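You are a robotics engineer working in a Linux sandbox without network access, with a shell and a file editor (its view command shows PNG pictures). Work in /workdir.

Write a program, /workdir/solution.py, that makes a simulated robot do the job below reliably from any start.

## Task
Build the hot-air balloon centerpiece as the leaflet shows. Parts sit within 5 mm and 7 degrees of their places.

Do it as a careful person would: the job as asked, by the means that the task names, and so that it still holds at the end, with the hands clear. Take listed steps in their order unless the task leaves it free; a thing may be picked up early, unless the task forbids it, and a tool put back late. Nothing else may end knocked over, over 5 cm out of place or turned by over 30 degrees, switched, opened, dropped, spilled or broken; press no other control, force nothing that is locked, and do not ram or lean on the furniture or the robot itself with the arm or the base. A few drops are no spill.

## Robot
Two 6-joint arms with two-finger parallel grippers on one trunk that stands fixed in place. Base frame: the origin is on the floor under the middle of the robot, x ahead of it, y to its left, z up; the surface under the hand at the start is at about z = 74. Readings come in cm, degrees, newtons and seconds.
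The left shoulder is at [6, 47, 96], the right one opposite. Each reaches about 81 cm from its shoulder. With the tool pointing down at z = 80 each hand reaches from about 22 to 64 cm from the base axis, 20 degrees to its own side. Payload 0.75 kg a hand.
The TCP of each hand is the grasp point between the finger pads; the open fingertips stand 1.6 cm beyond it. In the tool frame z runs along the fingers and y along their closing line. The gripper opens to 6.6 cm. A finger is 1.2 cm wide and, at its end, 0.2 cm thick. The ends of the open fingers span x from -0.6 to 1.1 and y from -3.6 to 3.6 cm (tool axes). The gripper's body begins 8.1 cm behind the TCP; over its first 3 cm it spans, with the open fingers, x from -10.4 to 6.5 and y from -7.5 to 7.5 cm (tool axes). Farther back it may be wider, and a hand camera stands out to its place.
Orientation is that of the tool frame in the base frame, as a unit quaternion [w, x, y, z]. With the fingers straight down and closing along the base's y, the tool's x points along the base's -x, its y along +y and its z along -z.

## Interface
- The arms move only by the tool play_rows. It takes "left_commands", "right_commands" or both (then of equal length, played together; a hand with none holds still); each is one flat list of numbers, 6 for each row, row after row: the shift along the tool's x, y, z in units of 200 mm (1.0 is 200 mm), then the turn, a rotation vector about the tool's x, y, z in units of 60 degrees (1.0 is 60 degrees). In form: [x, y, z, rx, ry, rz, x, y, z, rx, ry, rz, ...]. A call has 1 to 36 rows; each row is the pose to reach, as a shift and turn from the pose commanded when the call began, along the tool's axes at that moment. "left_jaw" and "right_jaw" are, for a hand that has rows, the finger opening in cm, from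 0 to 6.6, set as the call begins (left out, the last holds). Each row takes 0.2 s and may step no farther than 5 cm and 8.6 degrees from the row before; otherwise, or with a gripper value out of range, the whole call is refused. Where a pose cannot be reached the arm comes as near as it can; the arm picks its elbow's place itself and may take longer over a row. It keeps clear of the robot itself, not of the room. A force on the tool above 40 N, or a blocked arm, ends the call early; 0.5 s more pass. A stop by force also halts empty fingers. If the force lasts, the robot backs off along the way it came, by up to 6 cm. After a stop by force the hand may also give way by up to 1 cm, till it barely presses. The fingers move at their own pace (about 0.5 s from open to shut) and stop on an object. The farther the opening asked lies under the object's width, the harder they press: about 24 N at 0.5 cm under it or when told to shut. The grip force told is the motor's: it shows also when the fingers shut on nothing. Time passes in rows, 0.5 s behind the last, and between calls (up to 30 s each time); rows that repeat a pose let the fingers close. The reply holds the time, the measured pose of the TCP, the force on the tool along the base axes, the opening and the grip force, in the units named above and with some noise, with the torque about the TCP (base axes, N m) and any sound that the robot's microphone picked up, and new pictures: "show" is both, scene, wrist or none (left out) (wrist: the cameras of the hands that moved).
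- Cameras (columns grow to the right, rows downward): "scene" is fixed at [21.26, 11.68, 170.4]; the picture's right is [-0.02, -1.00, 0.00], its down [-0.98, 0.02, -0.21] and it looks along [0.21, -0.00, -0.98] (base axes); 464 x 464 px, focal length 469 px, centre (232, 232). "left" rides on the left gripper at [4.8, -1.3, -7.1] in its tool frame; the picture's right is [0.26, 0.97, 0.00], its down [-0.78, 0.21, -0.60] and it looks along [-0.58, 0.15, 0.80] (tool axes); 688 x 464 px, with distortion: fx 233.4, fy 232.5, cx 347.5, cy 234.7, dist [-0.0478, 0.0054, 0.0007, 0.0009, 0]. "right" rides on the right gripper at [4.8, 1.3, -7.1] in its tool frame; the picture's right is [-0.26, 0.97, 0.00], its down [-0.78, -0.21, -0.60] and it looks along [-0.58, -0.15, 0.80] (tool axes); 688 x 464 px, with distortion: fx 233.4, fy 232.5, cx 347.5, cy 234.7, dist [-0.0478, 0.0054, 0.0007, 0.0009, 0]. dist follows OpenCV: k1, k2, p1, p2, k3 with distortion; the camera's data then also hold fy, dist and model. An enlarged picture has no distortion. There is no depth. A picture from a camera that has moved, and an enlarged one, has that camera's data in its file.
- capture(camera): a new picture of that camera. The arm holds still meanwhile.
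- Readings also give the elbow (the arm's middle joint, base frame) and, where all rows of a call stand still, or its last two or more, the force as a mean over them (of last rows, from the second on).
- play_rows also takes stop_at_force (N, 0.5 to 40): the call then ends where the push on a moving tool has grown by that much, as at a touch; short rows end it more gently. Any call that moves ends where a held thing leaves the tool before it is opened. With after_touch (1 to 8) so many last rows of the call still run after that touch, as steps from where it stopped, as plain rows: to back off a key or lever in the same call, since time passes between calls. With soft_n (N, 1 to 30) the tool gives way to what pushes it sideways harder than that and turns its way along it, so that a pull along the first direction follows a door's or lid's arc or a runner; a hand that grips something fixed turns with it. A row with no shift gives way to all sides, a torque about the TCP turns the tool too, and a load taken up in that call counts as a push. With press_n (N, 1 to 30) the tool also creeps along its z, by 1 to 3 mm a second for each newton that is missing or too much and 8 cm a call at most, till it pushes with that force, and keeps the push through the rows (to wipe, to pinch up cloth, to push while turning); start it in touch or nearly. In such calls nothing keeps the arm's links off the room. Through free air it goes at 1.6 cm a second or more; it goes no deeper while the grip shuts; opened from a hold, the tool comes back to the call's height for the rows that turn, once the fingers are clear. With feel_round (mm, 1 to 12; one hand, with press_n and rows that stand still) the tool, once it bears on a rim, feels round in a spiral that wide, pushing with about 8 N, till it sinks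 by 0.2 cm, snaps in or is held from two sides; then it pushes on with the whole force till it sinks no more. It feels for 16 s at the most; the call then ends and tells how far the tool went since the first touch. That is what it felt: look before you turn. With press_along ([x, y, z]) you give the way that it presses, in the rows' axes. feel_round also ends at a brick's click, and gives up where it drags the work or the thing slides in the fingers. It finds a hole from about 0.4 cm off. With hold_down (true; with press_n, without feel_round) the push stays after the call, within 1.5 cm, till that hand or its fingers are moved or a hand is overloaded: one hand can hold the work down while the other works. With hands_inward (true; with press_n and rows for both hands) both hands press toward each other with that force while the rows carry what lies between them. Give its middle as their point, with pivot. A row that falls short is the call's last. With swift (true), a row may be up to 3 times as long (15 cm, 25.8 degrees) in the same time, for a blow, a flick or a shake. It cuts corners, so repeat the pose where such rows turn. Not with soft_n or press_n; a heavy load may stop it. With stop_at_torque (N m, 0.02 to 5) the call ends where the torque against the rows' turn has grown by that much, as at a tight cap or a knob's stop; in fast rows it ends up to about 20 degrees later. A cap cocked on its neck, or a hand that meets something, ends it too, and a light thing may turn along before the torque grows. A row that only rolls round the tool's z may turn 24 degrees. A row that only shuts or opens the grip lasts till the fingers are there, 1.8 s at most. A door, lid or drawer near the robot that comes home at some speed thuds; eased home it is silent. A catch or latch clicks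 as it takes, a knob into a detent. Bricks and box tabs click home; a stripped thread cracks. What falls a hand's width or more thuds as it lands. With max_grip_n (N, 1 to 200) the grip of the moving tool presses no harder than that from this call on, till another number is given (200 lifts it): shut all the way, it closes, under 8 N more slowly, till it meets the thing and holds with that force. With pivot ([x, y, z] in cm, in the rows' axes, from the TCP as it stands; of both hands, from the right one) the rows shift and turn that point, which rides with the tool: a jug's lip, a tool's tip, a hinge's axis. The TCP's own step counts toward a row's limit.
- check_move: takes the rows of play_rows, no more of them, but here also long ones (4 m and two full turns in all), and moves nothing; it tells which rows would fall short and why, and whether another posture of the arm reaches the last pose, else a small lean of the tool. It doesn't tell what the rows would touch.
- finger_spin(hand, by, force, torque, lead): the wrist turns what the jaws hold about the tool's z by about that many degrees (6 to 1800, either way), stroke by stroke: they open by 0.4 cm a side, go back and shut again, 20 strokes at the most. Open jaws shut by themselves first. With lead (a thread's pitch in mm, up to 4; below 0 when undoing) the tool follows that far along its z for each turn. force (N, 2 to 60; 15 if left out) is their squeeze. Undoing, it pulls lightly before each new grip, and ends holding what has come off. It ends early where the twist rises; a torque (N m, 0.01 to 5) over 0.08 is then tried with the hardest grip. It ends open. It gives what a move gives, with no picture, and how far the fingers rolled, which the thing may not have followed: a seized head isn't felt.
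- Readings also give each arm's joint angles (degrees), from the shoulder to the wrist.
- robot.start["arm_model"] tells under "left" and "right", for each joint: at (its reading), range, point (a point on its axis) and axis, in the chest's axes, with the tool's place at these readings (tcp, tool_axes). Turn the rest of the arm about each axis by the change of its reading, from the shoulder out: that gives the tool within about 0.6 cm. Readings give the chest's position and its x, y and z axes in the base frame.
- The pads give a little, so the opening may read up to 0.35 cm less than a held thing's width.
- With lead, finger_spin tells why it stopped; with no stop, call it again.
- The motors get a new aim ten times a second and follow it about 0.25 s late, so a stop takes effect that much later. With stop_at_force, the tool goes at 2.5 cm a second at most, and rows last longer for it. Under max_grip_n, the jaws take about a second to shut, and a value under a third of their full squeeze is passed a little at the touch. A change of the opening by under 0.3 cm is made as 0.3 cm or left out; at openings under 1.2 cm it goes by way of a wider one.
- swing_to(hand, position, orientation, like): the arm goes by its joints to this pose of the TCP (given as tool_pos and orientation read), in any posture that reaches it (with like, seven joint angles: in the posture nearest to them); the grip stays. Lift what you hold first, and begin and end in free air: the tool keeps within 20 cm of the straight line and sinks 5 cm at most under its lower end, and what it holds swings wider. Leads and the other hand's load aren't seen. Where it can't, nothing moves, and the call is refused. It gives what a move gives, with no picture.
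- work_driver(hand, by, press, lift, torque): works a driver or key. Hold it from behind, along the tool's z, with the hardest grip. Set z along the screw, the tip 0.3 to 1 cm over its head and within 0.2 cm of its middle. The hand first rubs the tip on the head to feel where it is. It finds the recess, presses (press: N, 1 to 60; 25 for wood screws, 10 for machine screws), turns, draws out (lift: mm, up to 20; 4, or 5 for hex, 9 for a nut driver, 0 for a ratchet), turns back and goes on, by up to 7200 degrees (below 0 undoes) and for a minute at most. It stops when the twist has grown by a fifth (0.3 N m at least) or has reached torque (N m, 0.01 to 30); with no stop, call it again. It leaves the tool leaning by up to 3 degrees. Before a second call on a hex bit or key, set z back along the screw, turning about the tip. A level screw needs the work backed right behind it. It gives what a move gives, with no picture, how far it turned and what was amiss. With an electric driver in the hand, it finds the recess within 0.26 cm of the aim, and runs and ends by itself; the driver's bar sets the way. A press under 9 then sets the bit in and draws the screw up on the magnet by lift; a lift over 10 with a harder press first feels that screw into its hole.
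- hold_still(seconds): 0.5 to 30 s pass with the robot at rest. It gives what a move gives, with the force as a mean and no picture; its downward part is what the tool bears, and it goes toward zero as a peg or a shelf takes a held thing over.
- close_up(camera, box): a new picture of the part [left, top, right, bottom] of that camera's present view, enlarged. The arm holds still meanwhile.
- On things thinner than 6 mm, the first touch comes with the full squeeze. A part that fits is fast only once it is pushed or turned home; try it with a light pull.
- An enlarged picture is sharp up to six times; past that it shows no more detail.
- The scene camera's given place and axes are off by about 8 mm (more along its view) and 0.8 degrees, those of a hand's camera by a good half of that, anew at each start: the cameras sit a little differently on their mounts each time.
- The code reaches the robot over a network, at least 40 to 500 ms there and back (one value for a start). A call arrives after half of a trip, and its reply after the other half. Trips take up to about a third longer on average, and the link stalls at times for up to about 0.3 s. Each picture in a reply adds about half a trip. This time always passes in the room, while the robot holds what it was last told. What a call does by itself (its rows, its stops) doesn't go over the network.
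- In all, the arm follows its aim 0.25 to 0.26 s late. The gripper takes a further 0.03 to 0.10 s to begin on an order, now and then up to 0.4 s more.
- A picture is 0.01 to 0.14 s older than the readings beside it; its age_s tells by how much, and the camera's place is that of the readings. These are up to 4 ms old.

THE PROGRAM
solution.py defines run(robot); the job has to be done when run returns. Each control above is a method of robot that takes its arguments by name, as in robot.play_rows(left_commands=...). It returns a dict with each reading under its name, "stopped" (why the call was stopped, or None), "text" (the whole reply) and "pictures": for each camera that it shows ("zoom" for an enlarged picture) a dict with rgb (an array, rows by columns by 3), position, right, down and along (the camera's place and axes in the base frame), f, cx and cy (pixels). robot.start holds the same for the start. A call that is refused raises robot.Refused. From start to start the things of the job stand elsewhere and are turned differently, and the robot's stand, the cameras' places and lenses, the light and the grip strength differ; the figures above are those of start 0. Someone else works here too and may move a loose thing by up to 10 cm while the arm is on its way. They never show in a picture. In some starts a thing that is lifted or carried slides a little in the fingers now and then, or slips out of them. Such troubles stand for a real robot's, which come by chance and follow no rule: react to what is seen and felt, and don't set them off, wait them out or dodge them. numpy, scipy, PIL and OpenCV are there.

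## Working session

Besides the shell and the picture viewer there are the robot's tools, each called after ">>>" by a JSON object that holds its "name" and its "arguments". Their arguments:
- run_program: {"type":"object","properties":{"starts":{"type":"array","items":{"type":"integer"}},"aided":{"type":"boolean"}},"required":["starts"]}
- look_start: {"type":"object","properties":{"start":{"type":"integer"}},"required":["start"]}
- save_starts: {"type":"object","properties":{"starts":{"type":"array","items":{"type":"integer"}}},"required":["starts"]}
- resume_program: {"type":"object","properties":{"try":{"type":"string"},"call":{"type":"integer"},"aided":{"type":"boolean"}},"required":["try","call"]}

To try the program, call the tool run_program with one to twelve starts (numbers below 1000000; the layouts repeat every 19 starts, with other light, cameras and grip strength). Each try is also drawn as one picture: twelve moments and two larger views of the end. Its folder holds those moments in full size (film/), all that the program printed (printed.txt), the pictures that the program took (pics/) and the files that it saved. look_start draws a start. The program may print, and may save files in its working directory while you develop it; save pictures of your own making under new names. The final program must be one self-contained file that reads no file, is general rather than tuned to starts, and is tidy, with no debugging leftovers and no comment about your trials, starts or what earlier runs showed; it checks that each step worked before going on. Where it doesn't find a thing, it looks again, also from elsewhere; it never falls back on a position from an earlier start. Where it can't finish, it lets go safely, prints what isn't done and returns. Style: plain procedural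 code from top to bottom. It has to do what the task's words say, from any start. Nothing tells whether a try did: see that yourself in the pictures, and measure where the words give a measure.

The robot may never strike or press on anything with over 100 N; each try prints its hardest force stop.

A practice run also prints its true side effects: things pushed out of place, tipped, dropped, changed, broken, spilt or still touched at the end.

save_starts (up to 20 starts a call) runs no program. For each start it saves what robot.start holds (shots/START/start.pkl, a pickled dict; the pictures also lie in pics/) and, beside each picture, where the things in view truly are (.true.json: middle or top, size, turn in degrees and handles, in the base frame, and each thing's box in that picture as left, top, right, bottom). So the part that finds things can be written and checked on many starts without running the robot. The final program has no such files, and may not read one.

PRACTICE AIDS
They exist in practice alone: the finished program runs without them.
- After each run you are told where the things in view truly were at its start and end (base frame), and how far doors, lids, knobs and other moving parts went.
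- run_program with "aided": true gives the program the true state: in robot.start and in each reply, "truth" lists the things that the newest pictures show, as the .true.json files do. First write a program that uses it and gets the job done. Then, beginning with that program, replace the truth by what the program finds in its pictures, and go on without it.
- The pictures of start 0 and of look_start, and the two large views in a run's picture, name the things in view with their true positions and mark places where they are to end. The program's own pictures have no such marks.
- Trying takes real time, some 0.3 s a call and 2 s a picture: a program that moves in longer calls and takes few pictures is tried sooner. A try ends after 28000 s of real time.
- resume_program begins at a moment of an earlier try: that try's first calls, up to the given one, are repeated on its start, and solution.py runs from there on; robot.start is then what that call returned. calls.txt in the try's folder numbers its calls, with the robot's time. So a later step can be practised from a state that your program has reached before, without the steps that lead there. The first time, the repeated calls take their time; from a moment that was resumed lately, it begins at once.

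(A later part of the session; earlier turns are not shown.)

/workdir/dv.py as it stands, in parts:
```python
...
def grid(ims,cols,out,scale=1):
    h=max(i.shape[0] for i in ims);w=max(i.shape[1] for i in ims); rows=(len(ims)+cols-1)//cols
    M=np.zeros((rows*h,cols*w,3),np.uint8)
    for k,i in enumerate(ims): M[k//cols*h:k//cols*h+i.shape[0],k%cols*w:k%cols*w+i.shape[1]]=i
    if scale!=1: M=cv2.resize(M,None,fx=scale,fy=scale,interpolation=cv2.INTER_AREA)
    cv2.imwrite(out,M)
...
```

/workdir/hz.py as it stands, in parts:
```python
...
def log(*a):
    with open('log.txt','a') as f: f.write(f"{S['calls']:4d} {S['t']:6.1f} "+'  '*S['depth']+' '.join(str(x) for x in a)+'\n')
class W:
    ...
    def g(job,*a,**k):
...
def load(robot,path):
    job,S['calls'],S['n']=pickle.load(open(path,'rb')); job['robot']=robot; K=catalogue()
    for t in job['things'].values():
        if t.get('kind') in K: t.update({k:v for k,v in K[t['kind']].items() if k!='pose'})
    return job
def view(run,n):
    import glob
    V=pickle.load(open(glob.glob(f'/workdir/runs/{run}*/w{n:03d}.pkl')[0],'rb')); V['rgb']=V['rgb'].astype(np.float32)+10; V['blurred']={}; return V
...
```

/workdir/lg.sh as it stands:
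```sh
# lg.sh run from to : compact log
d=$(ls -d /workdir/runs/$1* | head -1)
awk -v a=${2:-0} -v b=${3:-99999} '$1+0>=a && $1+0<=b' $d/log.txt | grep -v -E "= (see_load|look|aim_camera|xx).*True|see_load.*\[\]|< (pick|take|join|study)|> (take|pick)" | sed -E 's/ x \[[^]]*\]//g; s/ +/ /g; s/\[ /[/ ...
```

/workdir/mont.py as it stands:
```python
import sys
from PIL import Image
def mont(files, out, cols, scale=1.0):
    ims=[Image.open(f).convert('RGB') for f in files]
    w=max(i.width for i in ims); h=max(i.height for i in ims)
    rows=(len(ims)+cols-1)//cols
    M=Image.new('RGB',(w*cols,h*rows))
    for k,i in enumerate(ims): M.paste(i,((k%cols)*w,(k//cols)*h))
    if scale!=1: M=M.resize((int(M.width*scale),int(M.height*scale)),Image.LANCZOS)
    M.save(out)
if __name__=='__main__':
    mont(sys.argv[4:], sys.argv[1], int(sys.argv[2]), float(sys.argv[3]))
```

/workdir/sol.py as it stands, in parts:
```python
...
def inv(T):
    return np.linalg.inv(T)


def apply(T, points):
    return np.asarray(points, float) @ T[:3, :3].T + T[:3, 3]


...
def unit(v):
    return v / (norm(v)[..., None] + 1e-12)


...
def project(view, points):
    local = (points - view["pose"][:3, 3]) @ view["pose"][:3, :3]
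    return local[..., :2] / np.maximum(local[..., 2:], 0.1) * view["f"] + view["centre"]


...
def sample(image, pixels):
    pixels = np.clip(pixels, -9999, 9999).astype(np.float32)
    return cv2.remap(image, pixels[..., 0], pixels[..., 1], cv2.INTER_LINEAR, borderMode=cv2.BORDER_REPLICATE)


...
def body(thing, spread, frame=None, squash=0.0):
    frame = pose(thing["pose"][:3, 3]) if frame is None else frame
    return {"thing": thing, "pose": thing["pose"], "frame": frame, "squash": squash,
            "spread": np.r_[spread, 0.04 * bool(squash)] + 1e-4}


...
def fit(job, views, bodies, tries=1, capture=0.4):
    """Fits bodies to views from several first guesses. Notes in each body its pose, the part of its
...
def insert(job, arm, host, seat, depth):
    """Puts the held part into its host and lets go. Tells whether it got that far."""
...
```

```bash
cd /workdir; sh lg.sh 025_start4 180 232 190
```

```text
180 along <[35.46 -2.43 86.27] y-37 t177> miss [0.11 -0.25 0.69 -0.77 -0.33 -0.15] at [35.57 -2.68 86.96] F [-1.8, 3.1, 3.4] gap 0.9 
181 along <[35.45 -2.41 86.26] y-37 t177> miss [0.11 -0.24 0.68 -0.68 -0.28 -0.14] at [35.56 -2.65 86.94] F [1.7, -1.4, 4.8] gap 0.9 
182 along <[35.44 -2.39 86.24] y-37 t177> miss [0.1 -0.18 0.71 -0.48 -0.28 -0.16] at [35.54 -2.57 86.95] F [-4.8, 7.0, 1.2] gap 0.9 
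184 = set_jaw left 2.60 -> None at [35.66 -2.72 87.05] F [3.0, -5.1, 0.9] gap 2.59 
185 = let_go left -> None at [35.71 -2.89 91.24] F [7.2, -11.0, 1.1] gap 2.59 
185 < insert -> True 
186 = travel left [71.96 18.83 106.73 -53.05 31.52 85.85] -> True at [30.83 2.62 90.21] F [0.8, 0.2, -0.1] gap 2.59 
187 fit [60] straw 1 0.07 0.68 err [-4.39 2.48 3.28] tilt 0.3/117 | basket 0.92 0.64 err [-0.16 -0.73 -0.04] yaw -0.6 tilt 0.4/0
187 fit [60] straw 1 0.19 0.47 err [-3.93 1.8 5.72] tilt 1.2/117 | basket 0.92 0.64 err [-0.16 -0.73 -0.04] yaw -0.6 tilt 0.4/0
188 = travel left [71.26 26.06 88.3 -33.36 50.12 78.01] -> True at [31.55 0.67 90.96] F [1.0, 1.0, 0.0] gap 2.59 
189 fit [61] straw 1 0.07 0.68 err [-4.38 2.71 3.28] tilt 0.5/117 | basket 0.92 0.67 err [-0.13 -0.71 -0.03] yaw -0.7 tilt 0.4/0
189 fit [61] straw 1 0.13 0.48 err [-3.96 1.85 5.72] tilt 1.3/117 | basket 0.92 0.67 err [-0.13 -0.71 -0.03] yaw -0.7 tilt 0.4/0
190 = travel left [44.38 36.99 69.36 31.83 64.47 -81.57] -> True at [39.24 1.08 91.12] F [-1.9, 1.0, -0.3] gap 2.59 
191 fit [62] straw 1 0.13 0.68 err [-4.77 2.73 3.22] tilt 1.8/117 | basket 0.88 0.49 err [-0.21 -0.71 0.08] yaw -0.5 tilt 0.3/0
191 fit [62] straw 1 0.14 0.47 err [-4.23 1.79 5.71] tilt 1.4/117 | basket 0.88 0.49 err [-0.21 -0.71 0.08] yaw -0.5 tilt 0.3/0
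191 = inspect left straw 1 basket <[2.8 -2.8 1.] y0 t0> -> None [4.1s]
192 = travel left [-13.56 -14.01 101.27 -0.34 89.76 1.53] -> True at [34.98 52.56 108.16] F [0.6, 0.3, 0.7] gap 2.59 
192 = plan_carry straw 1 [[0 <[35.61 -1.93 74.98] y-30 t1>]] -> [right <[0.3 0. 9.1] y0 t180> <[35.61 -1.93 74.98] y50 t1>] 
193 = travel right [55.1 43.7 56.79 3.18 80.48 -0.55] -> True at [35.49 -1.49 88.01] F [-0.3, 0.1, -0.9] gap 2.59 
194 fit [63] straw 1 0.13 0.69 err [-4.53 2.45 3.28] tilt 0.5/117
194 fit [63] straw 1 0.44 0.34 err [-5.2 4.68 3.28] tilt 0.5/117
194 fit [63] straw 1 0.11 0.69 err [-3.71 2.85 3.29] tilt 0.5/117
194 fit [63] straw 1 0.38 0.37 err [-5.3 4.48 3.28] tilt 0.5/117
194 = look right straw 1 2.00 -> False 
194 > locate straw 1
195 = travel right [54.12 29.97 70.1 3.74 70.34 -7.95] -> True at [35.11 -2.94 94.09] F [-1.9, -3.1, -0.7] gap 2.59 
196 fit [64] straw 1 0.13 0.68 err [-4.55 2.37 3.28] tilt 0.5/117
196 fit [64] straw 1 0.33 0.61 err [-4.71 5.25 3.28] tilt 0.5/117
196 fit [64] straw 1 0.39 0.69 err [-5.6 3.51 3.29] tilt 0.5/117
196 fit [64] straw 1 0.33 0.61 err [-4.81 5.33 3.28] tilt 0.5/117
196 = look right straw 1 3.50 -> False 
197 = travel right [42.53 25.14 82.82 28.74 61.53 -74.75] -> True at [37.28 -6.4 93.25] F [-0.8, -0.5, -1.4] gap 2.59 
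198 fit [65] straw 1 0.33 0.68 err [-4.49 2.63 3.29] tilt 0.5/117
198 fit [65] straw 1 0.32 1.00 err [-1.77 1.75 3.27] tilt 0.6/117
198 fit [65] straw 1 0.33 0.68 err [-3.99 1.97 3.27] tilt 0.6/117
198 fit [65] straw 1 0.29 1.00 err [-1.77 1.75 3.27] tilt 0.6/117
198 = look right straw 1 3.50 -> False 
198 > find [straw 1]
199 = travel right [-12.23 -10.34 97.45 3.44 94.3 -5.5] -> True at [34.72 -52.93 107.96] F [-3.1, 1.3, -2.0] gap 2.59 
200 fit [66] straw 1 0.46 1.00 err [1.59 -0.33 2.3] tilt 0.0/117
201 fit [67] straw 1 0.35 1.00 err [1.63 -0.34 2.3] tilt 0.0/117
201 fit [66] straw 1 0.39 1.00 err [2.54 -1.39 2.3] tilt 0.0/117
202 fit [68] straw 1 0.28 1.00 err [2.57 -1.4 2.3] tilt 0.0/117
202 fit [66] straw 1 0.60 0.80 err [2.93 -0.94 -0.6] tilt 0.0/0
203 fit [69] straw 1 0.49 0.80 err [2.92 -0.87 -0.6] tilt 0.0/0
204 fit [70] straw 1 0.44 1.00 err [0.35 0.62 2.3] tilt 0.0/117
205 fit [71] straw 1 0.29 1.00 err [0.35 0.64 2.3] tilt 0.0/117
206 fit [72] straw 1 0.59 1.00 err [1.59 0.37 2.3] tilt 0.0/117
207 fit [73] straw 1 0.24 1.00 err [1.65 0.31 2.3] tilt 0.0/117
207 fit [72] straw 1 0.66 0.51 err [2.73 -1.59 2.3] tilt 0.0/117
208 fit [74] straw 1 0.34 1.00 err [2.76 -1.54 2.3] tilt 0.0/117
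208 fit [72] straw 1 0.56 0.80 err [2.93 -0.79 -0.6] tilt 0.0/0
209 fit [75] straw 1 0.51 0.80 err [2.92 -0.73 -0.6] tilt 0.0/0
210 = travel left [13.72 -7.85 103.57 10.51 69.35 -40.31] -> True at [41.24 34.23 104.36] F [2.3, 0.2, 0.3] gap 2.59 
211 fit [76] straw 1 0.07 0.71 err [0.93 -6.19 -0.6] tilt 0.0/0
211 fit [76] straw 1 0.19 0.78 err [2.95 -5.49 -0.6] tilt 0.0/0
211 fit [76] straw 1 0.00 0.00 err [-1.17 -3.91 2.3] tilt 0.0/117
212 = travel left [50.29 7.48 85.39 -8.34 68.23 -14.19] -> True at [37.84 13.31 104.25] F [-2.5, 2.5, -2.9] gap 2.59 
213 fit [77] straw 1 0.41 0.46 err [-0.98 -1.8 2.3] tilt 0.0/117
214 fit [78] straw 1 0.27 0.46 err [-0.96 -1.82 2.3] tilt 0.0/117
215 = travel left [-13.56 -14.01 101.27 -0.34 89.76 1.53] -> True at [35.02 52.91 108.28] F [2.4, 0.5, 2.4] gap 2.59 
216 = travel right [22.37 -42.84 132.59 11.63 65.86 -24.7] -> True at [24.93 -36.04 104.57] F [0.1, -0.8, 0.0] gap 2.59 
217 fit [79] straw 1 0.12 0.20 err [-0.96 7.19 2.3] tilt 0.0/117
217 fit [79] straw 1 0.00 0.00 err [0.7 15.56 -0.6] tilt 0.0/0
217 fit [79] straw 1 0.18 0.55 err [2.2 2.82 2.3] tilt 0.0/117
217 fit [79] straw 1 0.00 0.00 err [5.56 14.12 -0.6] tilt 0.0/0
217 fit [79] straw 1 0.27 0.64 err [1.83 -0.24 2.3] tilt 0.0/117
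217 fit [79] straw 1 0.31 0.60 err [2.35 -0.95 2.3] tilt 0.0/117
217 fit [79] straw 1 0.00 0.00 err [-0.94 13.95 -0.6] tilt 0.0/0
218 = travel right [50.9 23.61 60.62 0.1 81.53 5.71] -> True at [38.1 -5.78 104.52] F [-1.4, -1.5, -1.1] gap 2.59 
219 fit [80] straw 1 0.64 0.14 err [2.02 9.92 -0.6] tilt 0.0/0
219 fit [80] straw 1 0.00 0.00 err [3.65 10.21 -0.6] tilt 0.0/0
219 fit [80] straw 1 0.65 0.29 err [0.64 3.39 -0.6] tilt 0.0/0
219 fit [80] straw 1 1.00 0.11 err [2.38 6.67 -0.6] tilt 0.0/0
219 fit [80] straw 1 0.67 0.26 err [1.32 6.65 -0.6] tilt 0.0/0
219 fit [80] straw 1 0.38 0.84 err [-2.58 2.45 2.3] tilt 0.0/117
220 fit [81] straw 1 0.29 0.84 err [-2.61 2.55 2.3] tilt 0.0/117
220 fit [80] straw 1 0.83 0.15 err [1.21 3.14 -0.6] tilt 0.0/0
221 = travel right [-12.23 -10.34 97.45 3.44 94.3 -5.5] -> True at [34.84 -53.01 107.76] F [-1.5, 0.6, -1.9] gap 2.59 
222 = travel left [-3.31 -3.66 105.24 26.02 71.23 -81.32] -> True at [43.06 39.75 102.38] F [1.7, 1.0, -0.3] gap 2.59 
223 fit [82] straw 1 0.41 0.40 err [-0.18 -9.5 -0.6] tilt 0.0/0
224 fit [83] straw 1 0.36 0.41 err [-0.19 -9.47 -0.6] tilt 0.0/0
224 fit [82] straw 1 0.41 0.34 err [0.11 -12.38 -0.6] tilt 0.0/0
225 fit [84] straw 1 0.21 0.36 err [0.2 -12.4 -0.6] tilt 0.0/0
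225 fit [82] straw 1 0.11 0.45 err [7.18 -4.04 -0.6] tilt 0.0/0
225 fit [82] straw 1 0.56 0.68 err [0.18 -5.08 -0.6] tilt 0.0/0
226 fit [85] straw 1 0.32 0.66 err [0.14 -5.04 -0.6] tilt 0.0/0
227 = travel left [31.37 10.61 88.87 1.05 76.08 -40.77] -> True at [42.25 24.37 99.47] F [-1.0, 1.7, -1.3] gap 2.59 
228 fit [86] straw 1 0.05 0.56 err [0.05 -2.95 -0.6] tilt 0.0/0
229 = travel left [-13.56 -14.01 101.27 -0.34 89.76 1.53] -> True at [35. 52.95 108.13] F [0.6, 0.9, 1.6] gap 2.59 
230 = travel right [17.98 5.21 94.91 5.12 80.18 -62.6] -> True at [41.4 -33.86 99.88] F [-1.8, -1.4, -1.0] gap 2.59 
232 = travel right [34.78 13.71 81.78 21.16 66.27 -50.16] -> True at [41.97 -13.54 102.8] F [-2.5, -1.9, -1.9] gap 2.59 
```

```bash
cd /workdir; sh lg.sh 025_start4 150 181 190; echo; sh lg.sh 025_start10 80 160 170 | head -120
```

```text
150 fit [54] straw 1 0.88 0.73 err [0.07 -0.81 -0.05] tilt 0.1/0
152 = settle left <[44.4 20.41 86.25] y-174 t180> True at [44.4 20.41 86.38] F [0.2, 0.3, -0.7] gap 2.66 
153 = settle left <[44.4 20.41 83.65] y-174 t180> True at [44.42 20.4 83.66] F [0.1, 0.3, -0.6] gap 2.66 
154 fit [55] straw 1 0.90 0.73 err [0.08 -0.78 -0.02] tilt 0.1/0
155 = set_jaw left 0 20 -> None at [44.43 20.4 83.66] F [0.8, 0.2, 0.9] gap 0.9 
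156 along <[44.43 20.4 87.46] y-101 t180> miss [0.1 -0.13 -0.04 -0.17 0.12 -0.08] at [44.53 20.27 87.42] F [2.0, -1.6, -1.2] gap 0.9 
156 > insert left basket <[2.8 -2.8 1.] y-40 t0> 3.00
157 = travel left [67.04 35.77 71.23 -17.53 61.18 6.99] -> True at [33.15 -1.6 88.85] F [1.4, -5.3, 0.3] gap 0.9 
157 > enter left basket <[2.8 -2.8 4.] y-40 t0> [-0.5 -0.87 0.] None
158 fit [56] straw 1 0.77 0.82 err [-0.06 -0.78 -0.13] tilt 18.9/19 | basket 0.98 0.68 err [-0.15 -0.67 -0.02] yaw -0.7 tilt 0.4/0
161 = settle left <[33.03 -1.77 87.46] y52 t162> [0.21 0.17 9.18] 0.15 3 -> True at [33.09 -1.69 87.27] F [0.4, -0.8, 0.2] gap 0.9 
162 fit [57] straw 1 0.81 0.81 err [0.19 -1.03 -0.28] tilt 19.3/18 | basket 0.97 0.68 err [-0.19 -0.66 -0.03] yaw -0.6 tilt 0.4/0
163 = settle left <[32.81 -1.64 87.61] y63 t163> [-0.25 0.25 9.39] 0.15 3 -> True at [32.82 -1.52 87.61] F [0.5, 0.4, -0.1] gap 0.9 
164 fit [58] straw 1 0.68 0.82 err [0.24 -1.01 -0.42] tilt 18.0/17 | basket 0.97 0.66 err [-0.12 -0.68 -0.03] yaw -0.6 tilt 0.5/0
172 = settle left <[32.78 -1.61 87.45] y61 t163> [-0.28 0.27 9.51] 0.07 8 -> True at [32.78 -1.59 87.4] F [0.5, -1.4, 0.2] gap 0.9 
174 along <[35.34 -2.04 86.69] y-77 t178> miss [-0.11 -0.17 0.33 -0.18 0.02 -0.16] at [35.23 -2.21 87.02] F [-1.2, 0.1, 1.4] gap 0.9 
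175 fit [59] straw 1 0.71 0.65 err [0.28 -1.18 -0.64] tilt 1.5/3 | basket 0.97 0.64 err [-0.17 -0.73 -0.02] yaw -0.6 tilt 0.5/0
175 < enter -> True 
176 along <[35.28 -2.19 86.3] y-37 t177> miss [0.16 -0.16 0.69 -0.41 -0.24 -0.14] at [35.43 -2.36 86.99] F [-2.6, 3.5, 0.8] gap 0.9 
177 along <[35.38 -2.22 86.29] y-37 t177> miss [0.2 -0.33 0.68 -0.8 -0.48 -0.11] at [35.58 -2.55 86.97] F [1.1, -3.2, 4.9] gap 0.9 
178 along <[35.47 -2.35 86.28] y-37 t177> miss [0.11 -0.19 0.7 -0.48 -0.29 -0.11] at [35.58 -2.53 86.98] F [-5.5, 8.4, 0.2] gap 0.9 
179 along <[35.45 -2.31 86.28] y-37 t177> miss [0.12 -0.39 0.68 -0.87 -0.38 -0.15] at [35.57 -2.7 86.96] F [3.0, -4.3, 5.1] gap 0.9 
180 along <[35.46 -2.43 86.27] y-37 t177> miss [0.11 -0.25 0.69 -0.77 -0.33 -0.15] at [35.57 -2.68 86.96] F [-1.8, 3.1, 3.4] gap 0.9 
181 along <[35.45 -2.41 86.26] y-37 t177> miss [0.11 -0.24 0.68 -0.68 -0.28 -0.14] at [35.56 -2.65 86.94] F [1.7, -1.4, 4.8] gap 0.9 

80 = travel right [-10.85 -12.84 99.87 -2.27 92.66 1.02] -> True at [34.57 -52.93 107.83] F [1.3, 0.6, 1.3] gap 6.59 
81 fit [33] basket 0.34 1.00 err [-1.99 -1.24 -0.] tilt 0.0/0
81 fit [33] basket 0.24 0.85 err [23.93 11.48 0.] yaw 54.2 tilt 0.0/0
81 fit [33] basket 0.34 1.00 err [32.21 -7.48 0.] yaw 11.9 tilt 0.0/0
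81 fit [33] basket 0.25 1.00 err [35.01 -0.6 0.] yaw 120.4 tilt 0.0/0
81 fit [33] basket 0.19 1.00 err [31.64 -1.37 -0.] yaw 136.6 tilt 0.0/0
81 fit [33] basket 0.24 0.86 err [37.89 12.23 0.] yaw 11.8 tilt 0.0/0
81 fit [33] basket 0.12 0.96 err [34.36 17.9 0.] yaw 39.9 tilt 0.0/0
82 fit [34] basket 0.28 0.67 err [-4.35 -1.33 -0.] yaw -36.7 tilt 0.0/0
82 fit [34] basket 0.24 0.64 err [23.92 11.73 -0.] yaw 53.8 tilt 0.0/0
82 fit [34] basket 0.32 0.98 err [32.19 -7.47 0.] yaw 11.8 tilt 0.0/0
82 fit [34] basket 0.22 0.84 err [32.6 -2.98 0.] yaw 22.7 tilt 0.0/0
82 fit [34] basket 0.19 0.96 err [28.74 1.7 0.] yaw -122.3 tilt 0.0/0
83 fit [35] basket 0.59 0.62 err [0.62 3.62 0.] yaw -179.9 tilt 0.0/0
84 fit [36] basket 0.75 1.00 err [0.61 3.56 0.] yaw -179.8 tilt 0.0/0
84 < find -> None [16.1s]
85 = travel right [59.55 49.62 56.08 18.45 71.48 -29.04] -> True at [29.1 4.63 84.08] F [-2.0, -2.6, -0.1] gap 6.59 
86 fit [37] basket 0.19 1.00 err [0.39 3.52 0.16] yaw -179.6 tilt 3.6/0
86 fit [37] basket 0.77 1.00 err [1.77 2.99 -0.05] yaw -179.6 tilt 0.1/0
86 fit [37] basket 0.77 1.00 err [1.77 2.99 -0.05] yaw -179.6 tilt 0.1/0
86 fit [37] basket 0.77 1.00 err [1.77 2.99 -0.05] yaw -179.6 tilt 0.1/0
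86 = take_fix right basket -> True err [1.77 3. 0.] yaw -179.7 tilt 0.0/0 trust 0.99 
87 = travel right [76.01 44.16 64.56 -16.95 64.73 68.11] -> True at [24.98 5.67 84.28] F [0.7, 3.8, -0.3] gap 6.59 
88 fit [38] basket 0.77 0.98 err [1.75 2.93 -0.1] yaw -179.7 tilt 0.3/0
88 fit [38] basket 0.77 0.98 err [1.75 2.93 -0.1] yaw -179.7 tilt 0.3/0
88 fit [38] basket 0.77 0.98 err [1.75 2.93 -0.1] yaw -179.7 tilt 0.3/0
88 fit [38] basket 0.77 0.98 err [1.75 2.93 -0.1] yaw -179.7 tilt 0.3/0
88 = take_fix right basket -> True err [1.72 2.99 0.] yaw -179.7 tilt 0.0/0 trust 0.96 
89 = travel right [60.94 29.1 107.23 64.1 14.73 -83.17] -> True at [27.81 0.51 82.58] F [-1.2, -0.6, -1.3] gap 6.59 
90 fit [39] basket 1.00 1.00 err [1.71 3.01 -0.07] yaw -179.6 tilt 0.2/0
90 = take_fix right basket -> True err [1.73 3.01 0.] yaw -179.7 tilt 0.0/0 trust 0.97 
91 = travel right [71.79 48.27 41.8 -12.11 87.65 -55.21] -> True at [27.41 5.56 92.23] F [-2.1, -9.6, -0.8] gap 6.59 
92 fit [40] basket 0.75 1.00 err [1.7 3.04 -0.01] yaw -179.7 tilt 0.0/0
92 fit [40] basket 0.75 1.00 err [1.7 3.04 -0.01] yaw -179.7 tilt 0.0/0
92 fit [40] basket 0.75 1.00 err [1.7 3.04 -0.01] yaw -179.7 tilt 0.0/0
92 fit [40] basket 0.75 1.00 err [1.7 3.04 -0.01] yaw -179.7 tilt 0.0/0
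92 = take_fix right basket -> True err [1.72 3.02 0.] yaw -179.7 tilt 0.0/0 trust 0.99 
92 SAVED s0 call 92
92 [0.26 0.14 -0. -2.85 0.61 -2.12 -0.35 -0.41 -0.03 0.06 0.09 -0.5 -0.01 0.03 0.05]
92 [0.03 -0.51 -0.02 2.17 0.64 0.26 0.61 -0.61 -0.35 -0. -0.38 0.33 0.44 0.28 0.01]
92 > join board basket <[0. -6.5 0.5] y0 t0> 1.10
93 = travel right [-10.77 -12.69 99.85 -2.17 92.72 0.99] -> True at [34.7 -52.5 107.56] F [-2.0, 0.7, -0.3] gap 6.59 
93 = plan_carry board [[0 <[30.25 11.6 74.5] y151 t0>]] -> [left <[-0.69 -0. 5.37] y180 t165> <[30.25 11.6 74.5] y151 t0>] 
94 = travel left [29.19 44.45 64.79 17.33 63.12 116.45] -> True at [52.44 14.48 83.81] F [3.8, -2.8, 0.7] gap 2.2 
95 fit [41] board 0.79 0.86 err [-0.13 0.14 -0.04] yaw 0.5 tilt 0.0/0
96 = settle left <[52.36 14.7 82.54] y90 t165> True at [52.24 14.74 82.49] F [1.9, -1.7, -1.3] gap 2.2 
99 = settle left <[52.37 14.03 80.03] y90 t165> True at [52.36 14.08 80.08] F [-2.0, 1.2, 0.4] gap 2.2 
100 fit [42] board 0.85 0.86 err [-0.18 0.14 -0.08] yaw 0.5 tilt 0.0/0
101 = set_jaw left 0 20 -> None at [52.34 14.01 80.09] F [-2.0, 0.3, 0.2] gap 0.3 
102 along <[52.34 14.01 83.89] y91 t165> miss [-0.04 0.03 -0.54 0.23 0.23 -0.04] at [52.3 14.03 83.36] F [0.6, 0.8, -1.5] gap 0.3 
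102 > insert left basket <[0. -6.5 0.5] y-0 t0> 1.10
103 = travel left [46.66 23.44 104. 20.62 52.18 7.49] -> True at [30.68 12.76 83.44] F [0.7, -1.3, -0.4] gap 0.3 
104 = travel right [55.45 37.07 98.13 96.49 25.6 -87.4] -> True at [31.95 4.8 82.96] F [0.6, 0.3, -1.2] gap 6.59 
104 > enter left basket <[0. -6.5 1.6] y-0 t0> [0.64 -0.77 0.] right
106 fit [43, 44] board 0.67 0.81 err [-0.09 -0.13 -0.02] yaw -0.8 tilt 18.3/18 | basket 0.87 0.66 err [1.72 3.12 -0.] yaw -179.7 tilt 0.1/0
108 = settle left <[30.49 12.79 81.72] y126 t166> [-0.89 -0.08 5.42] 0.15 3 -> True at [30.47 12.89 81.76] F [0.9, -1.8, -1.3] gap 0.3 
110 fit [45, 46] board 0.60 0.80 err [-0.11 -0.17 -0.] yaw -1.1 tilt 18.1/18 | basket 0.86 0.62 err [1.73 3.11 0.02] yaw -179.7 tilt 0.1/0
113 = settle left <[30.49 12.79 81.5] y126 t166> [-0.9 -0.09 5.43] 0.07 8 -> True at [30.46 12.79 81.53] F [-1.9, 1.3, -0.6] gap 0.3 
115 along <[30.73 11.59 80.3] y-28 t165> miss [0.76 0.57 0.29 0.08 0.05 0.14] at [31.49 12.16 80.59] F [-0.1, 6.2, 3.7] gap 0.3 
117 fit [47, 48] board 0.67 0.66 err [-0.14 -0.17 0.02] tilt 0.1/0 | basket 0.86 0.72 err [1.73 3.11 0.01] yaw -179.7 tilt 0.1/0
118 along <[31.56 12.17 81.98] y-28 t165> miss [0.02 -0.08 -0.21 0.04 -0.04 -0.16] at [31.58 12.09 81.77] F [0.5, -0.9, -0.1] gap 0.3 
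118 < enter -> False [3.3s]
118 > enter left basket <[0. -6.5 1.6] y-0 t0> [0.64 -0.77 0.] right
120 fit [49, 50] board 0.69 0.81 err [-0.18 -0.1 0.] yaw -0.5 tilt 0.1/0 | basket 0.82 0.66 err [1.72 3.15 0.01] yaw -179.7 tilt 0.1/0
121 = settle left <[30.52 12.85 81.73] y126 t166> [-0.89 -0.11 5.43] 0.15 3 -> True at [30.48 12.73 81.59] F [1.2, -0.3, -1.1] gap 0.3 
123 fit [51, 52] board 0.58 0.77 err [-0.1 -0.11 0.03] yaw -0.9 tilt 18.0/18 | basket 0.86 0.62 err [1.73 3.11 0.02] yaw -179.7 tilt 0.0/0
123 fit [51, 52] board 0.59 0.76 err [-0.09 -0.1 0.02] yaw -0.6 tilt 18.0/18 | basket 0.87 0.62 err [1.73 3.11 0.01] yaw -179.7 tilt 0.0/0
131 = settle left <[30.49 12.78 81.49] y126 t166> [-0.9 -0.09 5.42] 0.07 8 -> True at [30.51 12.73 81.52] F [2.1, -2.7, -0.2] gap 0.3 
133 along <[30.73 11.58 80.28] y-28 t165> miss [0.72 0.73 0.32 0.2 -0.16 -0.11] at [31.45 12.32 80.61] F [0.2, 6.5, 1.6] gap 0.3 
135 fit [53, 54] board 0.59 0.67 err [-0.19 -0.12 0.04] yaw -0.2 tilt 0.3/0 | basket 0.85 0.71 err [1.71 3.11 0.01] yaw -179.7 tilt 0.1/0
136 along <[31.51 12.32 81.98] y-30 t165> miss [-0.09 0.02 -0.09 0.15 0.1 -0.11] at [31.41 12.34 81.89] F [1.1, -1.9, -0.9] gap 0.3 
136 < enter -> False [5.5s]
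136 > enter left basket <[0. -6.5 1.6] y-0 t0> [0.64 -0.77 0.] right
138 fit [55, 56] board 0.69 0.82 err [-0.13 -0.05 0.01] yaw 0.9 tilt 0.3/0 | basket 0.84 0.64 err [1.71 3.13 0.] yaw -179.7 tilt 0.1/0
141 = settle left <[30.49 12.81 81.73] y125 t166> [-0.9 -0.08 5.43] 0.15 3 -> True at [30.51 12.89 81.71] F [1.5, -1.7, -2.4] gap 0.3 
143 fit [57, 58] board 0.61 0.79 err [-0.17 -0.16 0.05] yaw -0.9 tilt 18.0/18 | basket 0.87 0.62 err [1.72 3.1 0.02] yaw -179.7 tilt 0.0/0
146 = settle left <[30.5 12.77 81.49] y127 t166> [-0.88 -0.09 5.43] 0.07 8 -> True at [30.48 12.73 81.48] F [-1.1, 1.0, -0.4] gap 0.3 
148 along <[30.74 11.58 80.29] y-28 t165> miss [0.79 0.67 0.22 0.3 -0.03 0.23] at [31.53 12.25 80.51] F [0.5, 6.4, 2.1] gap 0.3 
150 fit [59, 60] board 0.65 0.67 err [-0.11 -0.17 0.04] yaw 0.1 tilt 0.2/0 | basket 0.85 0.72 err [1.71 3.12 0.01] yaw -179.7 tilt 0.1/0
151 along <[31.59 12.27 81.98] y-30 t165> miss [0.02 -0.12 -0.24 0.02 0.01 0.01] at [31.61 12.14 81.73] F [1.9, -0.9, 0.2] gap 0.3 
151 < enter -> False [3.3s]
151 > enter left basket <[0. -6.5 1.6] y-0 t0> [0.64 -0.77 0.] right
153 fit [61, 62] board 0.59 0.82 err [-0.1 -0.11 0.] yaw 0.2 tilt 0.5/1 | basket 0.82 0.66 err [1.73 3.12 0.01] yaw -179.7 tilt 0.1/0
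154 = settle left <[30.53 12.8 81.74] y126 t166> [-0.88 -0.1 5.44] 0.15 3 -> True at [30.44 12.71 81.64] F [-0.7, 0.3, -1.7] gap 0.3 
156 fit [63, 64] board 0.58 0.77 err [-0.15 -0.19 -0.] yaw -0.7 tilt 17.8/18 | basket 0.86 0.62 err [1.73 3.11 0.03] yaw -179.7 tilt 0.0/0
156 fit [63, 64] board 0.57 0.77 err [-0.14 -0.17 -0.01] yaw -0.3 tilt 17.8/18 | basket 0.86 0.62 err [1.73 3.11 0.03] yaw -179.7 tilt 0.0/0
160 = settle left <[30.5 12.78 81.51] y126 t166> [-0.9 -0.09 5.43] 0.07 8 -> True at [30.44 12.78 81.51] F [-0.9, 0.1, -0.1] gap 0.3 
```

```bash
cd /workdir; python3 mont.py tmp/m.png 2 1.2 runs/025_start4/v056.jpg runs/025_start4/v057.jpg runs/025_start4/v058.jpg runs/025_start4/v059.jpg; grep -E "fit \[(56|57|58|59)\]" runs/025_start4/log.txt | cut -c1-250
```

```text
 158  434.7       fit [56] straw 1 sh 0.77 vw 0.82 x [-0.1  -0.04  0.1  -0.23 -0.42  0.03] err [-0.06 -0.78 -0.13] yaw 0.0 tilt 18.9/19 | basket sh 0.98 vw 0.68 x [-0.15 -0.14 -0.03 -0.   -0.05 -0.26] err [-0.15 -0.67 -0.02] yaw -0.7 tilt 0.4/0
 162  440.1       fit [57] straw 1 sh 0.81 vw 0.81 x [-0.15 -0.14  0.2   0.08 -1.79  0.38] err [ 0.19 -1.03 -0.28] yaw 0.0 tilt 19.3/18 | basket sh 0.97 vw 0.68 x [-0.04  0.02 -0.01  0.04 -0.04  0.05] err [-0.19 -0.66 -0.03] yaw -0.6 tilt 0.4/0
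 164  442.2       fit [58] straw 1 sh 0.68 vw 0.82 x [-0.12 -0.09  0.08  0.23  0.11  0.33] err [ 0.24 -1.01 -0.42] yaw 0.0 tilt 18.0/17 | basket sh 0.97 vw 0.66 x [ 0.07 -0.02  0.01 -0.01 -0.03 -0.01] err [-0.12 -0.68 -0.03] yaw -0.6 tilt 0.5/0
 175  465.0       fit [59] straw 1 sh 0.71 vw 0.65 x [-0.15 -0.1   0.16 -0.9  -0.64  0.4 ] err [ 0.28 -1.18 -0.64] yaw 0.0 tilt 1.5/3 | basket sh 0.97 vw 0.64 x [-0.04 -0.05  0.    0.03 -0.05  0.04] err [-0.17 -0.73 -0.02] yaw -0.6 tilt 0.5/0
```

View /workdir/tmp/m.png

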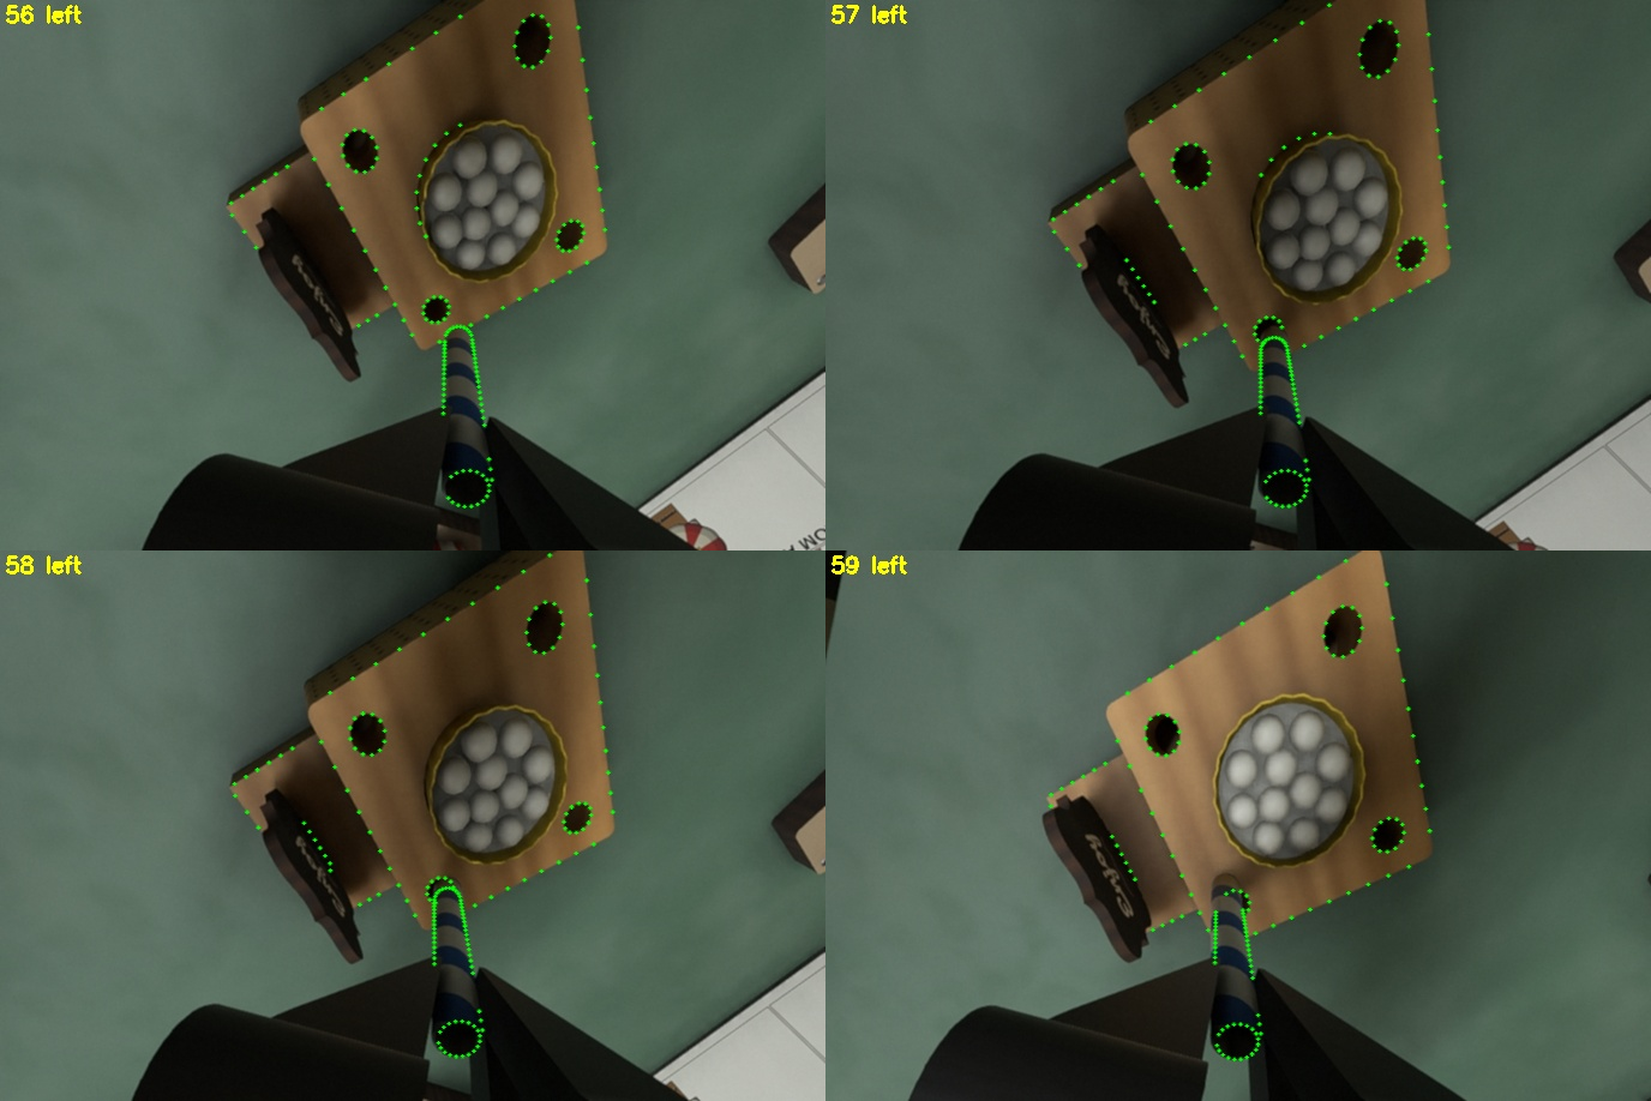

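```bash
cd /workdir; cat > tmp/t3.py <<'E'
import sys; sys.path.insert(0,'/workdir')
from hz import *
from dv import ortho
import glob
ims=[]
for run,name,n in [('024','straw 1',58),('024','straw 2',68),('024','straw 3',74),('025_start1','straw 1',None),('025_start5','straw 2',None),('025_start8','straw 4',None)]:
    if n is None:
        L=open(glob.glob(f'runs/{run}*/log.txt')[0] if run!='025_start1' else 'runs/025_start1/log.txt').read().split('\n')
        i=[k for k,l in enumerate(L) if '= inspect' in l and name in l][0]
        n=int(L[i-1].split('fit [')[1].split(']')[0])
    V=view(run+('/' if 'start' in run else ''),n) if 0 else None
    d='runs/024_start0' if run=='024' else 'runs/'+run
    V=pickle.load(open(f'{d}/w{n:03d}.pkl','rb')); V['rgb']=V['rgb'].astype(np.float32)+10; V['blurred']={}
    job=load(None,d+'/s0.job')
    for k,t in job['things'].items(): t['pose']=V['things'].get(k,t['pose']); t['host']=None
    th=job['things'][name]; bk=job['things']['basket']
    b=fit(job,[V],[body(th,(0.3,0.3,0.01,1,1,3))],4); T=b['found']
    eye=apply(inv(T),V['pose'][:3,3]); w=unit(eye*(1,1,0))
    zs=np.arange(-0.5,10.2,0.02); a=np.radians(np.arange(-80,81,1.0))+np.arctan2(w[1],w[0])
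    P=apply(T,np.dstack([0.47*np.cos(a)[None]+0*zs[:,None],0.47*np.sin(a)[None]+0*zs[:,None],zs[:,None]+0*a[None]]))
    im=np.clip(sample(V['rgb'],project(V,P))-10,0,255)
    prof=np.log(im[:,70:90].mean(1)+10); bl=prof[:,2]-prof[:,0]; g=np.gradient(cv2.GaussianBlur(bl[:,None],(0,0),2)[:,0])
    pk=[(round(zs[i],2),'+' if g[i]>0 else '-') for i in range(1,len(g)-1) if abs(g[i])>0.03 and abs(g[i])>=abs(g[i-1]) and abs(g[i])>abs(g[i+1])]
    print(run,name,T[2,3],[(float(a),b) for a,b in pk]); print(np.exp(prof[[300,340,380,420]]).round())
    ims.append(im[::-1,:,::-1].astype(np.uint8))
grid(ims,6,'tmp/m.png',1.3)
E
python3 tmp/t3.py; sh lg.sh 025_start11 0 30 120 | grep -v cup | head -70;  sh lg.sh 025_start12 30 40 170
```

```text
024 straw 1 74.98893441305935 [(3.04, '+'), (3.7, '+'), (4.7, '-'), (6.1, '+'), (7.12, '-'), (8.52, '+'), (9.56, '-'), (10.06, '-')]
[[138. 124. 108.]
 [ 43.  64.  98.]
 [ 54.  73. 104.]
 [170. 158. 146.]]
024 straw 2 74.94733065459026 [(1.84, '+'), (3.06, '+'), (3.8, '+'), (4.8, '-'), (6.2, '+'), (7.2, '-'), (8.6, '+'), (9.62, '-'), (10.04, '+')]
[[115. 108.  96.]
 [ 31.  52.  81.]
 [ 34.  56.  89.]
 [136. 129. 119.]]
024 straw 3 75.05300827539831 [(3.08, '+'), (3.92, '+'), (4.94, '-'), (6.32, '+'), (7.32, '-'), (8.7, '+'), (9.64, '-')]
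[[127. 118. 104.]
 [ 72.  82.  98.]
 [ 37.  61.  96.]
 [146. 138. 127.]]
025_start1 straw 1 74.96517537703225 [(3.1, '+'), (3.92, '+'), (4.92, '-'), (6.32, '+'), (7.3, '-'), (8.7, '+'), (9.64, '-')]
[[103. 103.  92.]
 [ 56.  70.  89.]
 [ 31.  58.  96.]
 [126. 132. 128.]]
025_start5 straw 2 74.9723876264971 [(1.88, '+'), (4.08, '+'), (5.08, '-'), (6.48, '+'), (7.5, '-'), (8.9, '+'), (9.64, '-'), (10.06, '+')]
[[ 85.  84.  73.]
 [ 89.  89.  79.]
 [ 23.  42.  66.]
 [101.  99.  89.]]
025_start8 straw 4 75.07326059074904 [(1.74, '+'), (3.08, '+'), (4.04, '+'), (5.04, '-'), (6.42, '+'), (7.4, '-'), (8.8, '+'), (9.64, '-')]
[[101. 110. 102.]
 [108. 118. 113.]
 [ 30.  57.  94.]
 [121. 129. 124.]]
0 > survey 
0 > find [basket collar straw stand ..]
1 = travel left [-11.69 -11.89 99.24 -0. 92.65 0.31] -> True at [34.8 52.9 107.66] F [-2.0, -0.6, -0.2] gap 6.6 
2 = travel right [-11.69 -11.89 99.23 -0. 92.66 0.31] -> True at [34.81 -53.12 107.61] F [-1.1, -0.7, 0.6] gap 6.6 
3 fit [1] basket 0.99 1.00 err [1.26 0.33 0.] yaw 0.5 tilt 0.0/0
4 fit [2] basket 1.00 1.00 err [0.54 0.19 0.01] yaw 0.5 tilt 0.0/0
4 fit [1] collar 0.73 0.58 err [1.12 0.02 0.] yaw 2.6 tilt 0.0/0
5 fit [3] collar 0.96 1.00 err [0.65 0.17 0.01] yaw -0.2 tilt 0.0/0
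5 fit [1] straw stand 0.70 0.80 
6 fit [4] straw stand 0.50 1.00 
6 fit [1] straw stand 0.26 1.00 
6 fit [1] straw stand 0.23 1.00 
6 fit [1] straw stand 0.26 1.00 
6 fit [1] straw stand 0.25 0.79 
6 fit [1] straw stand 0.26 0.35 
6 fit [1] straw stand 0.24 0.85 
6 fit [1] balloon 0.19 0.90 err [-0.23 5.07 0.] yaw 10.6 tilt 0.0/0
6 fit [1] balloon 0.20 0.78 err [0.62 4.13 -0.] yaw -0.1 tilt 0.0/0
6 fit [1] balloon 0.21 0.87 err [13.29 7.66 0.] yaw -23.5 tilt 0.0/0
6 fit [1] balloon 0.20 0.99 err [13.04 9.16 -0.] yaw 7.1 tilt 0.0/0
6 fit [1] sign stand 0.18 0.99 
6 fit [1] sign stand 0.69 1.00 
7 fit [5] sign stand 0.57 1.00 
7 fit [1] sign stand 0.17 1.00 
7 fit [1] sign stand 0.16 1.00 
7 fit [1] sign stand 0.15 0.76 
7 fit [1] sign stand 0.15 1.00 
7 fit [1] sign stand 0.16 1.00 
9 fit [7] straw stand 0.18 1.00 
9 fit [7] straw stand 0.32 0.51 
9 fit [7] straw stand 0.21 1.00 
9 fit [7] straw stand 0.18 1.00 
9 fit [7] straw stand 0.18 1.00 
9 fit [7] straw stand 0.18 0.83 
9 fit [7] balloon 0.98 1.00 err [1.56 -0.19 0.] tilt 0.0/0
10 fit [8] balloon 0.91 1.00 err [1.39 -0.15 0.] yaw 0.1 tilt 0.0/0
10 fit [7] sign stand 0.33 0.15 
10 fit [7] sign stand 0.25 1.00 
10 fit [7] sign stand 0.16 0.22 
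10 fit [7] sign stand 0.25 1.00 
10 fit [7] sign stand 0.24 0.74 
10 fit [7] sign stand 0.26 1.00 
11 fit [9] straw stand 0.66 1.00 
12 fit [10] straw stand 0.49 1.00 
12 fit [9] straw stand 0.28 1.00 
12 fit [9] straw stand 0.26 1.00 
12 fit [9] straw stand 0.29 0.99 
12 fit [9] straw stand 0.20 0.75 
12 fit [9] straw stand 0.24 1.00 
12 fit [9] sign stand 0.19 1.00 
12 fit [9] sign stand 0.74 1.00 
13 fit [11] sign stand 0.66 1.00 
14 = travel left [14.07 -0.03 98.42 12.31 92.45 -0.13] -> True at [36.02 35. 102.5] F [-1.2, 0.9, -0.6] gap 6.6 
15 fit [12] straw stand 0.48 0.98 
16 fit [13] straw stand 0.32 0.98 
16 fit [12] straw stand 0.24 0.77 
16 fit [12] straw stand 0.00 0.00 
16 fit [12] straw stand 0.17 0.46 
16 fit [12] straw stand 0.17 0.79 
16 fit [12] straw stand 0.17 0.68 
16 fit [12] straw stand 0.16 0.77 
17 = travel left [37.66 15.36 77.93 15.62 91.66 23.87] -> True at [36.09 17.17 102.25] F [0.0, -0.9, 0.2] gap 6.6 
18 fit [14] straw stand 0.65 0.81 
19 fit [15] straw stand 0.55 0.81 
19 fit [14] straw stand 0.39 0.36 
20 fit [16] straw stand 0.19 0.85 
20 fit [14] straw stand 0.17 0.58 
20 fit [14] straw stand 0.19 0.62 
20 fit [14] straw stand 0.00 0.00 
20 fit [14] straw stand 0.00 0.00 
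30 fit [17] balloon 0.99 1.00 err [-0.14 0.15 0.03] yaw 0.9 tilt 0.9/0
30 = take_fix right balloon -> True err [-0.23 0.2 0.] yaw 0.2 tilt 0.0/0 trust 0.99 
30 > study right collar [[0 20 24 ..]]
31 = travel right [45.35 -9.65 117.69 0.89 59.32 -3.46] -> True at [29.81 -22.94 97.92] F [1.2, 0.7, 1.1] gap 6.61 
32 fit [18] collar 0.01 1.00 err [0.02 -1.32 -0.11] yaw 0.2 tilt 0.1/0
32 fit [18] collar 1.00 1.00 err [-0.19 0.2 -0.06] yaw -0.3 tilt 0.3/0
32 = take_fix right collar -> True err [-0.19 0.2 0.] yaw -0.3 tilt 0.0/0 trust 1.00 
32 > study right cup [[0 20 24 ..]]
33 = travel right [57.92 18.52 80.97 0.71 67.86 -2.58] -> True at [32.02 -5.26 97.61] F [0.3, 1.3, 1.0] gap 6.61 
34 fit [19] cup 0.19 1.00 err [0.08 -0.55 0.29] tilt 3.0/0
34 fit [19] cup 0.98 1.00 err [0. 0.24 -0.12] tilt 1.8/0
34 = take_fix right cup -> True err [-0.05 0.14 0.] tilt 0.0/0 trust 0.81 
34 > study left basket [[0 20 24 ..]]
35 = travel right [-12.75 -12.31 99.48 0.44 91.08 -1.96] -> True at [34.8 -52.94 107.82] F [-2.0, 1.5, -1.0] gap 6.61 
36 = travel left [46.77 41.29 43.55 -3.39 84.08 -0.98] -> True at [46.13 5.25 98.15] F [-4.2, 4.7, -2.1] gap 6.61 
37 fit [20] basket 0.97 1.00 err [-0.16 -0.34 0.23] yaw -0.7 tilt 0.2/0
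37 = take_fix left basket -> True err [-0.18 -0.32 0.] yaw -0.6 tilt 0.0/0 trust 0.95 
37 > study left sign stand [[0 20 24 ..]]
38 = travel left [30.4 31.63 62.42 2.64 76.72 -34.66] -> True at [52.3 18.73 96.64] F [4.4, -2.1, 0.7] gap 6.61 
39 fit [21] sign stand 0.92 1.00 
39 = take_fix left sign stand -> True trust 0.90 
39 < survey -> None [19.8s]
39 > place_basket 
39 > shift basket [[9.00 <[33. 0.5 74.] y-180 t0>] [8.00 <[33. 0.5 74.] y-150 t0>] [7.00 <[33. 0.5 74.] y-120 t0>] ..]
40 = travel left [-10.4 -13.27 101.04 -3.58 91.99 1.53] -> True at [34.84 52.97 108.06] F [0.0, 0.0, 1.0] gap 6.61 
40 !! STUCK no hand can take the basket to its place
```

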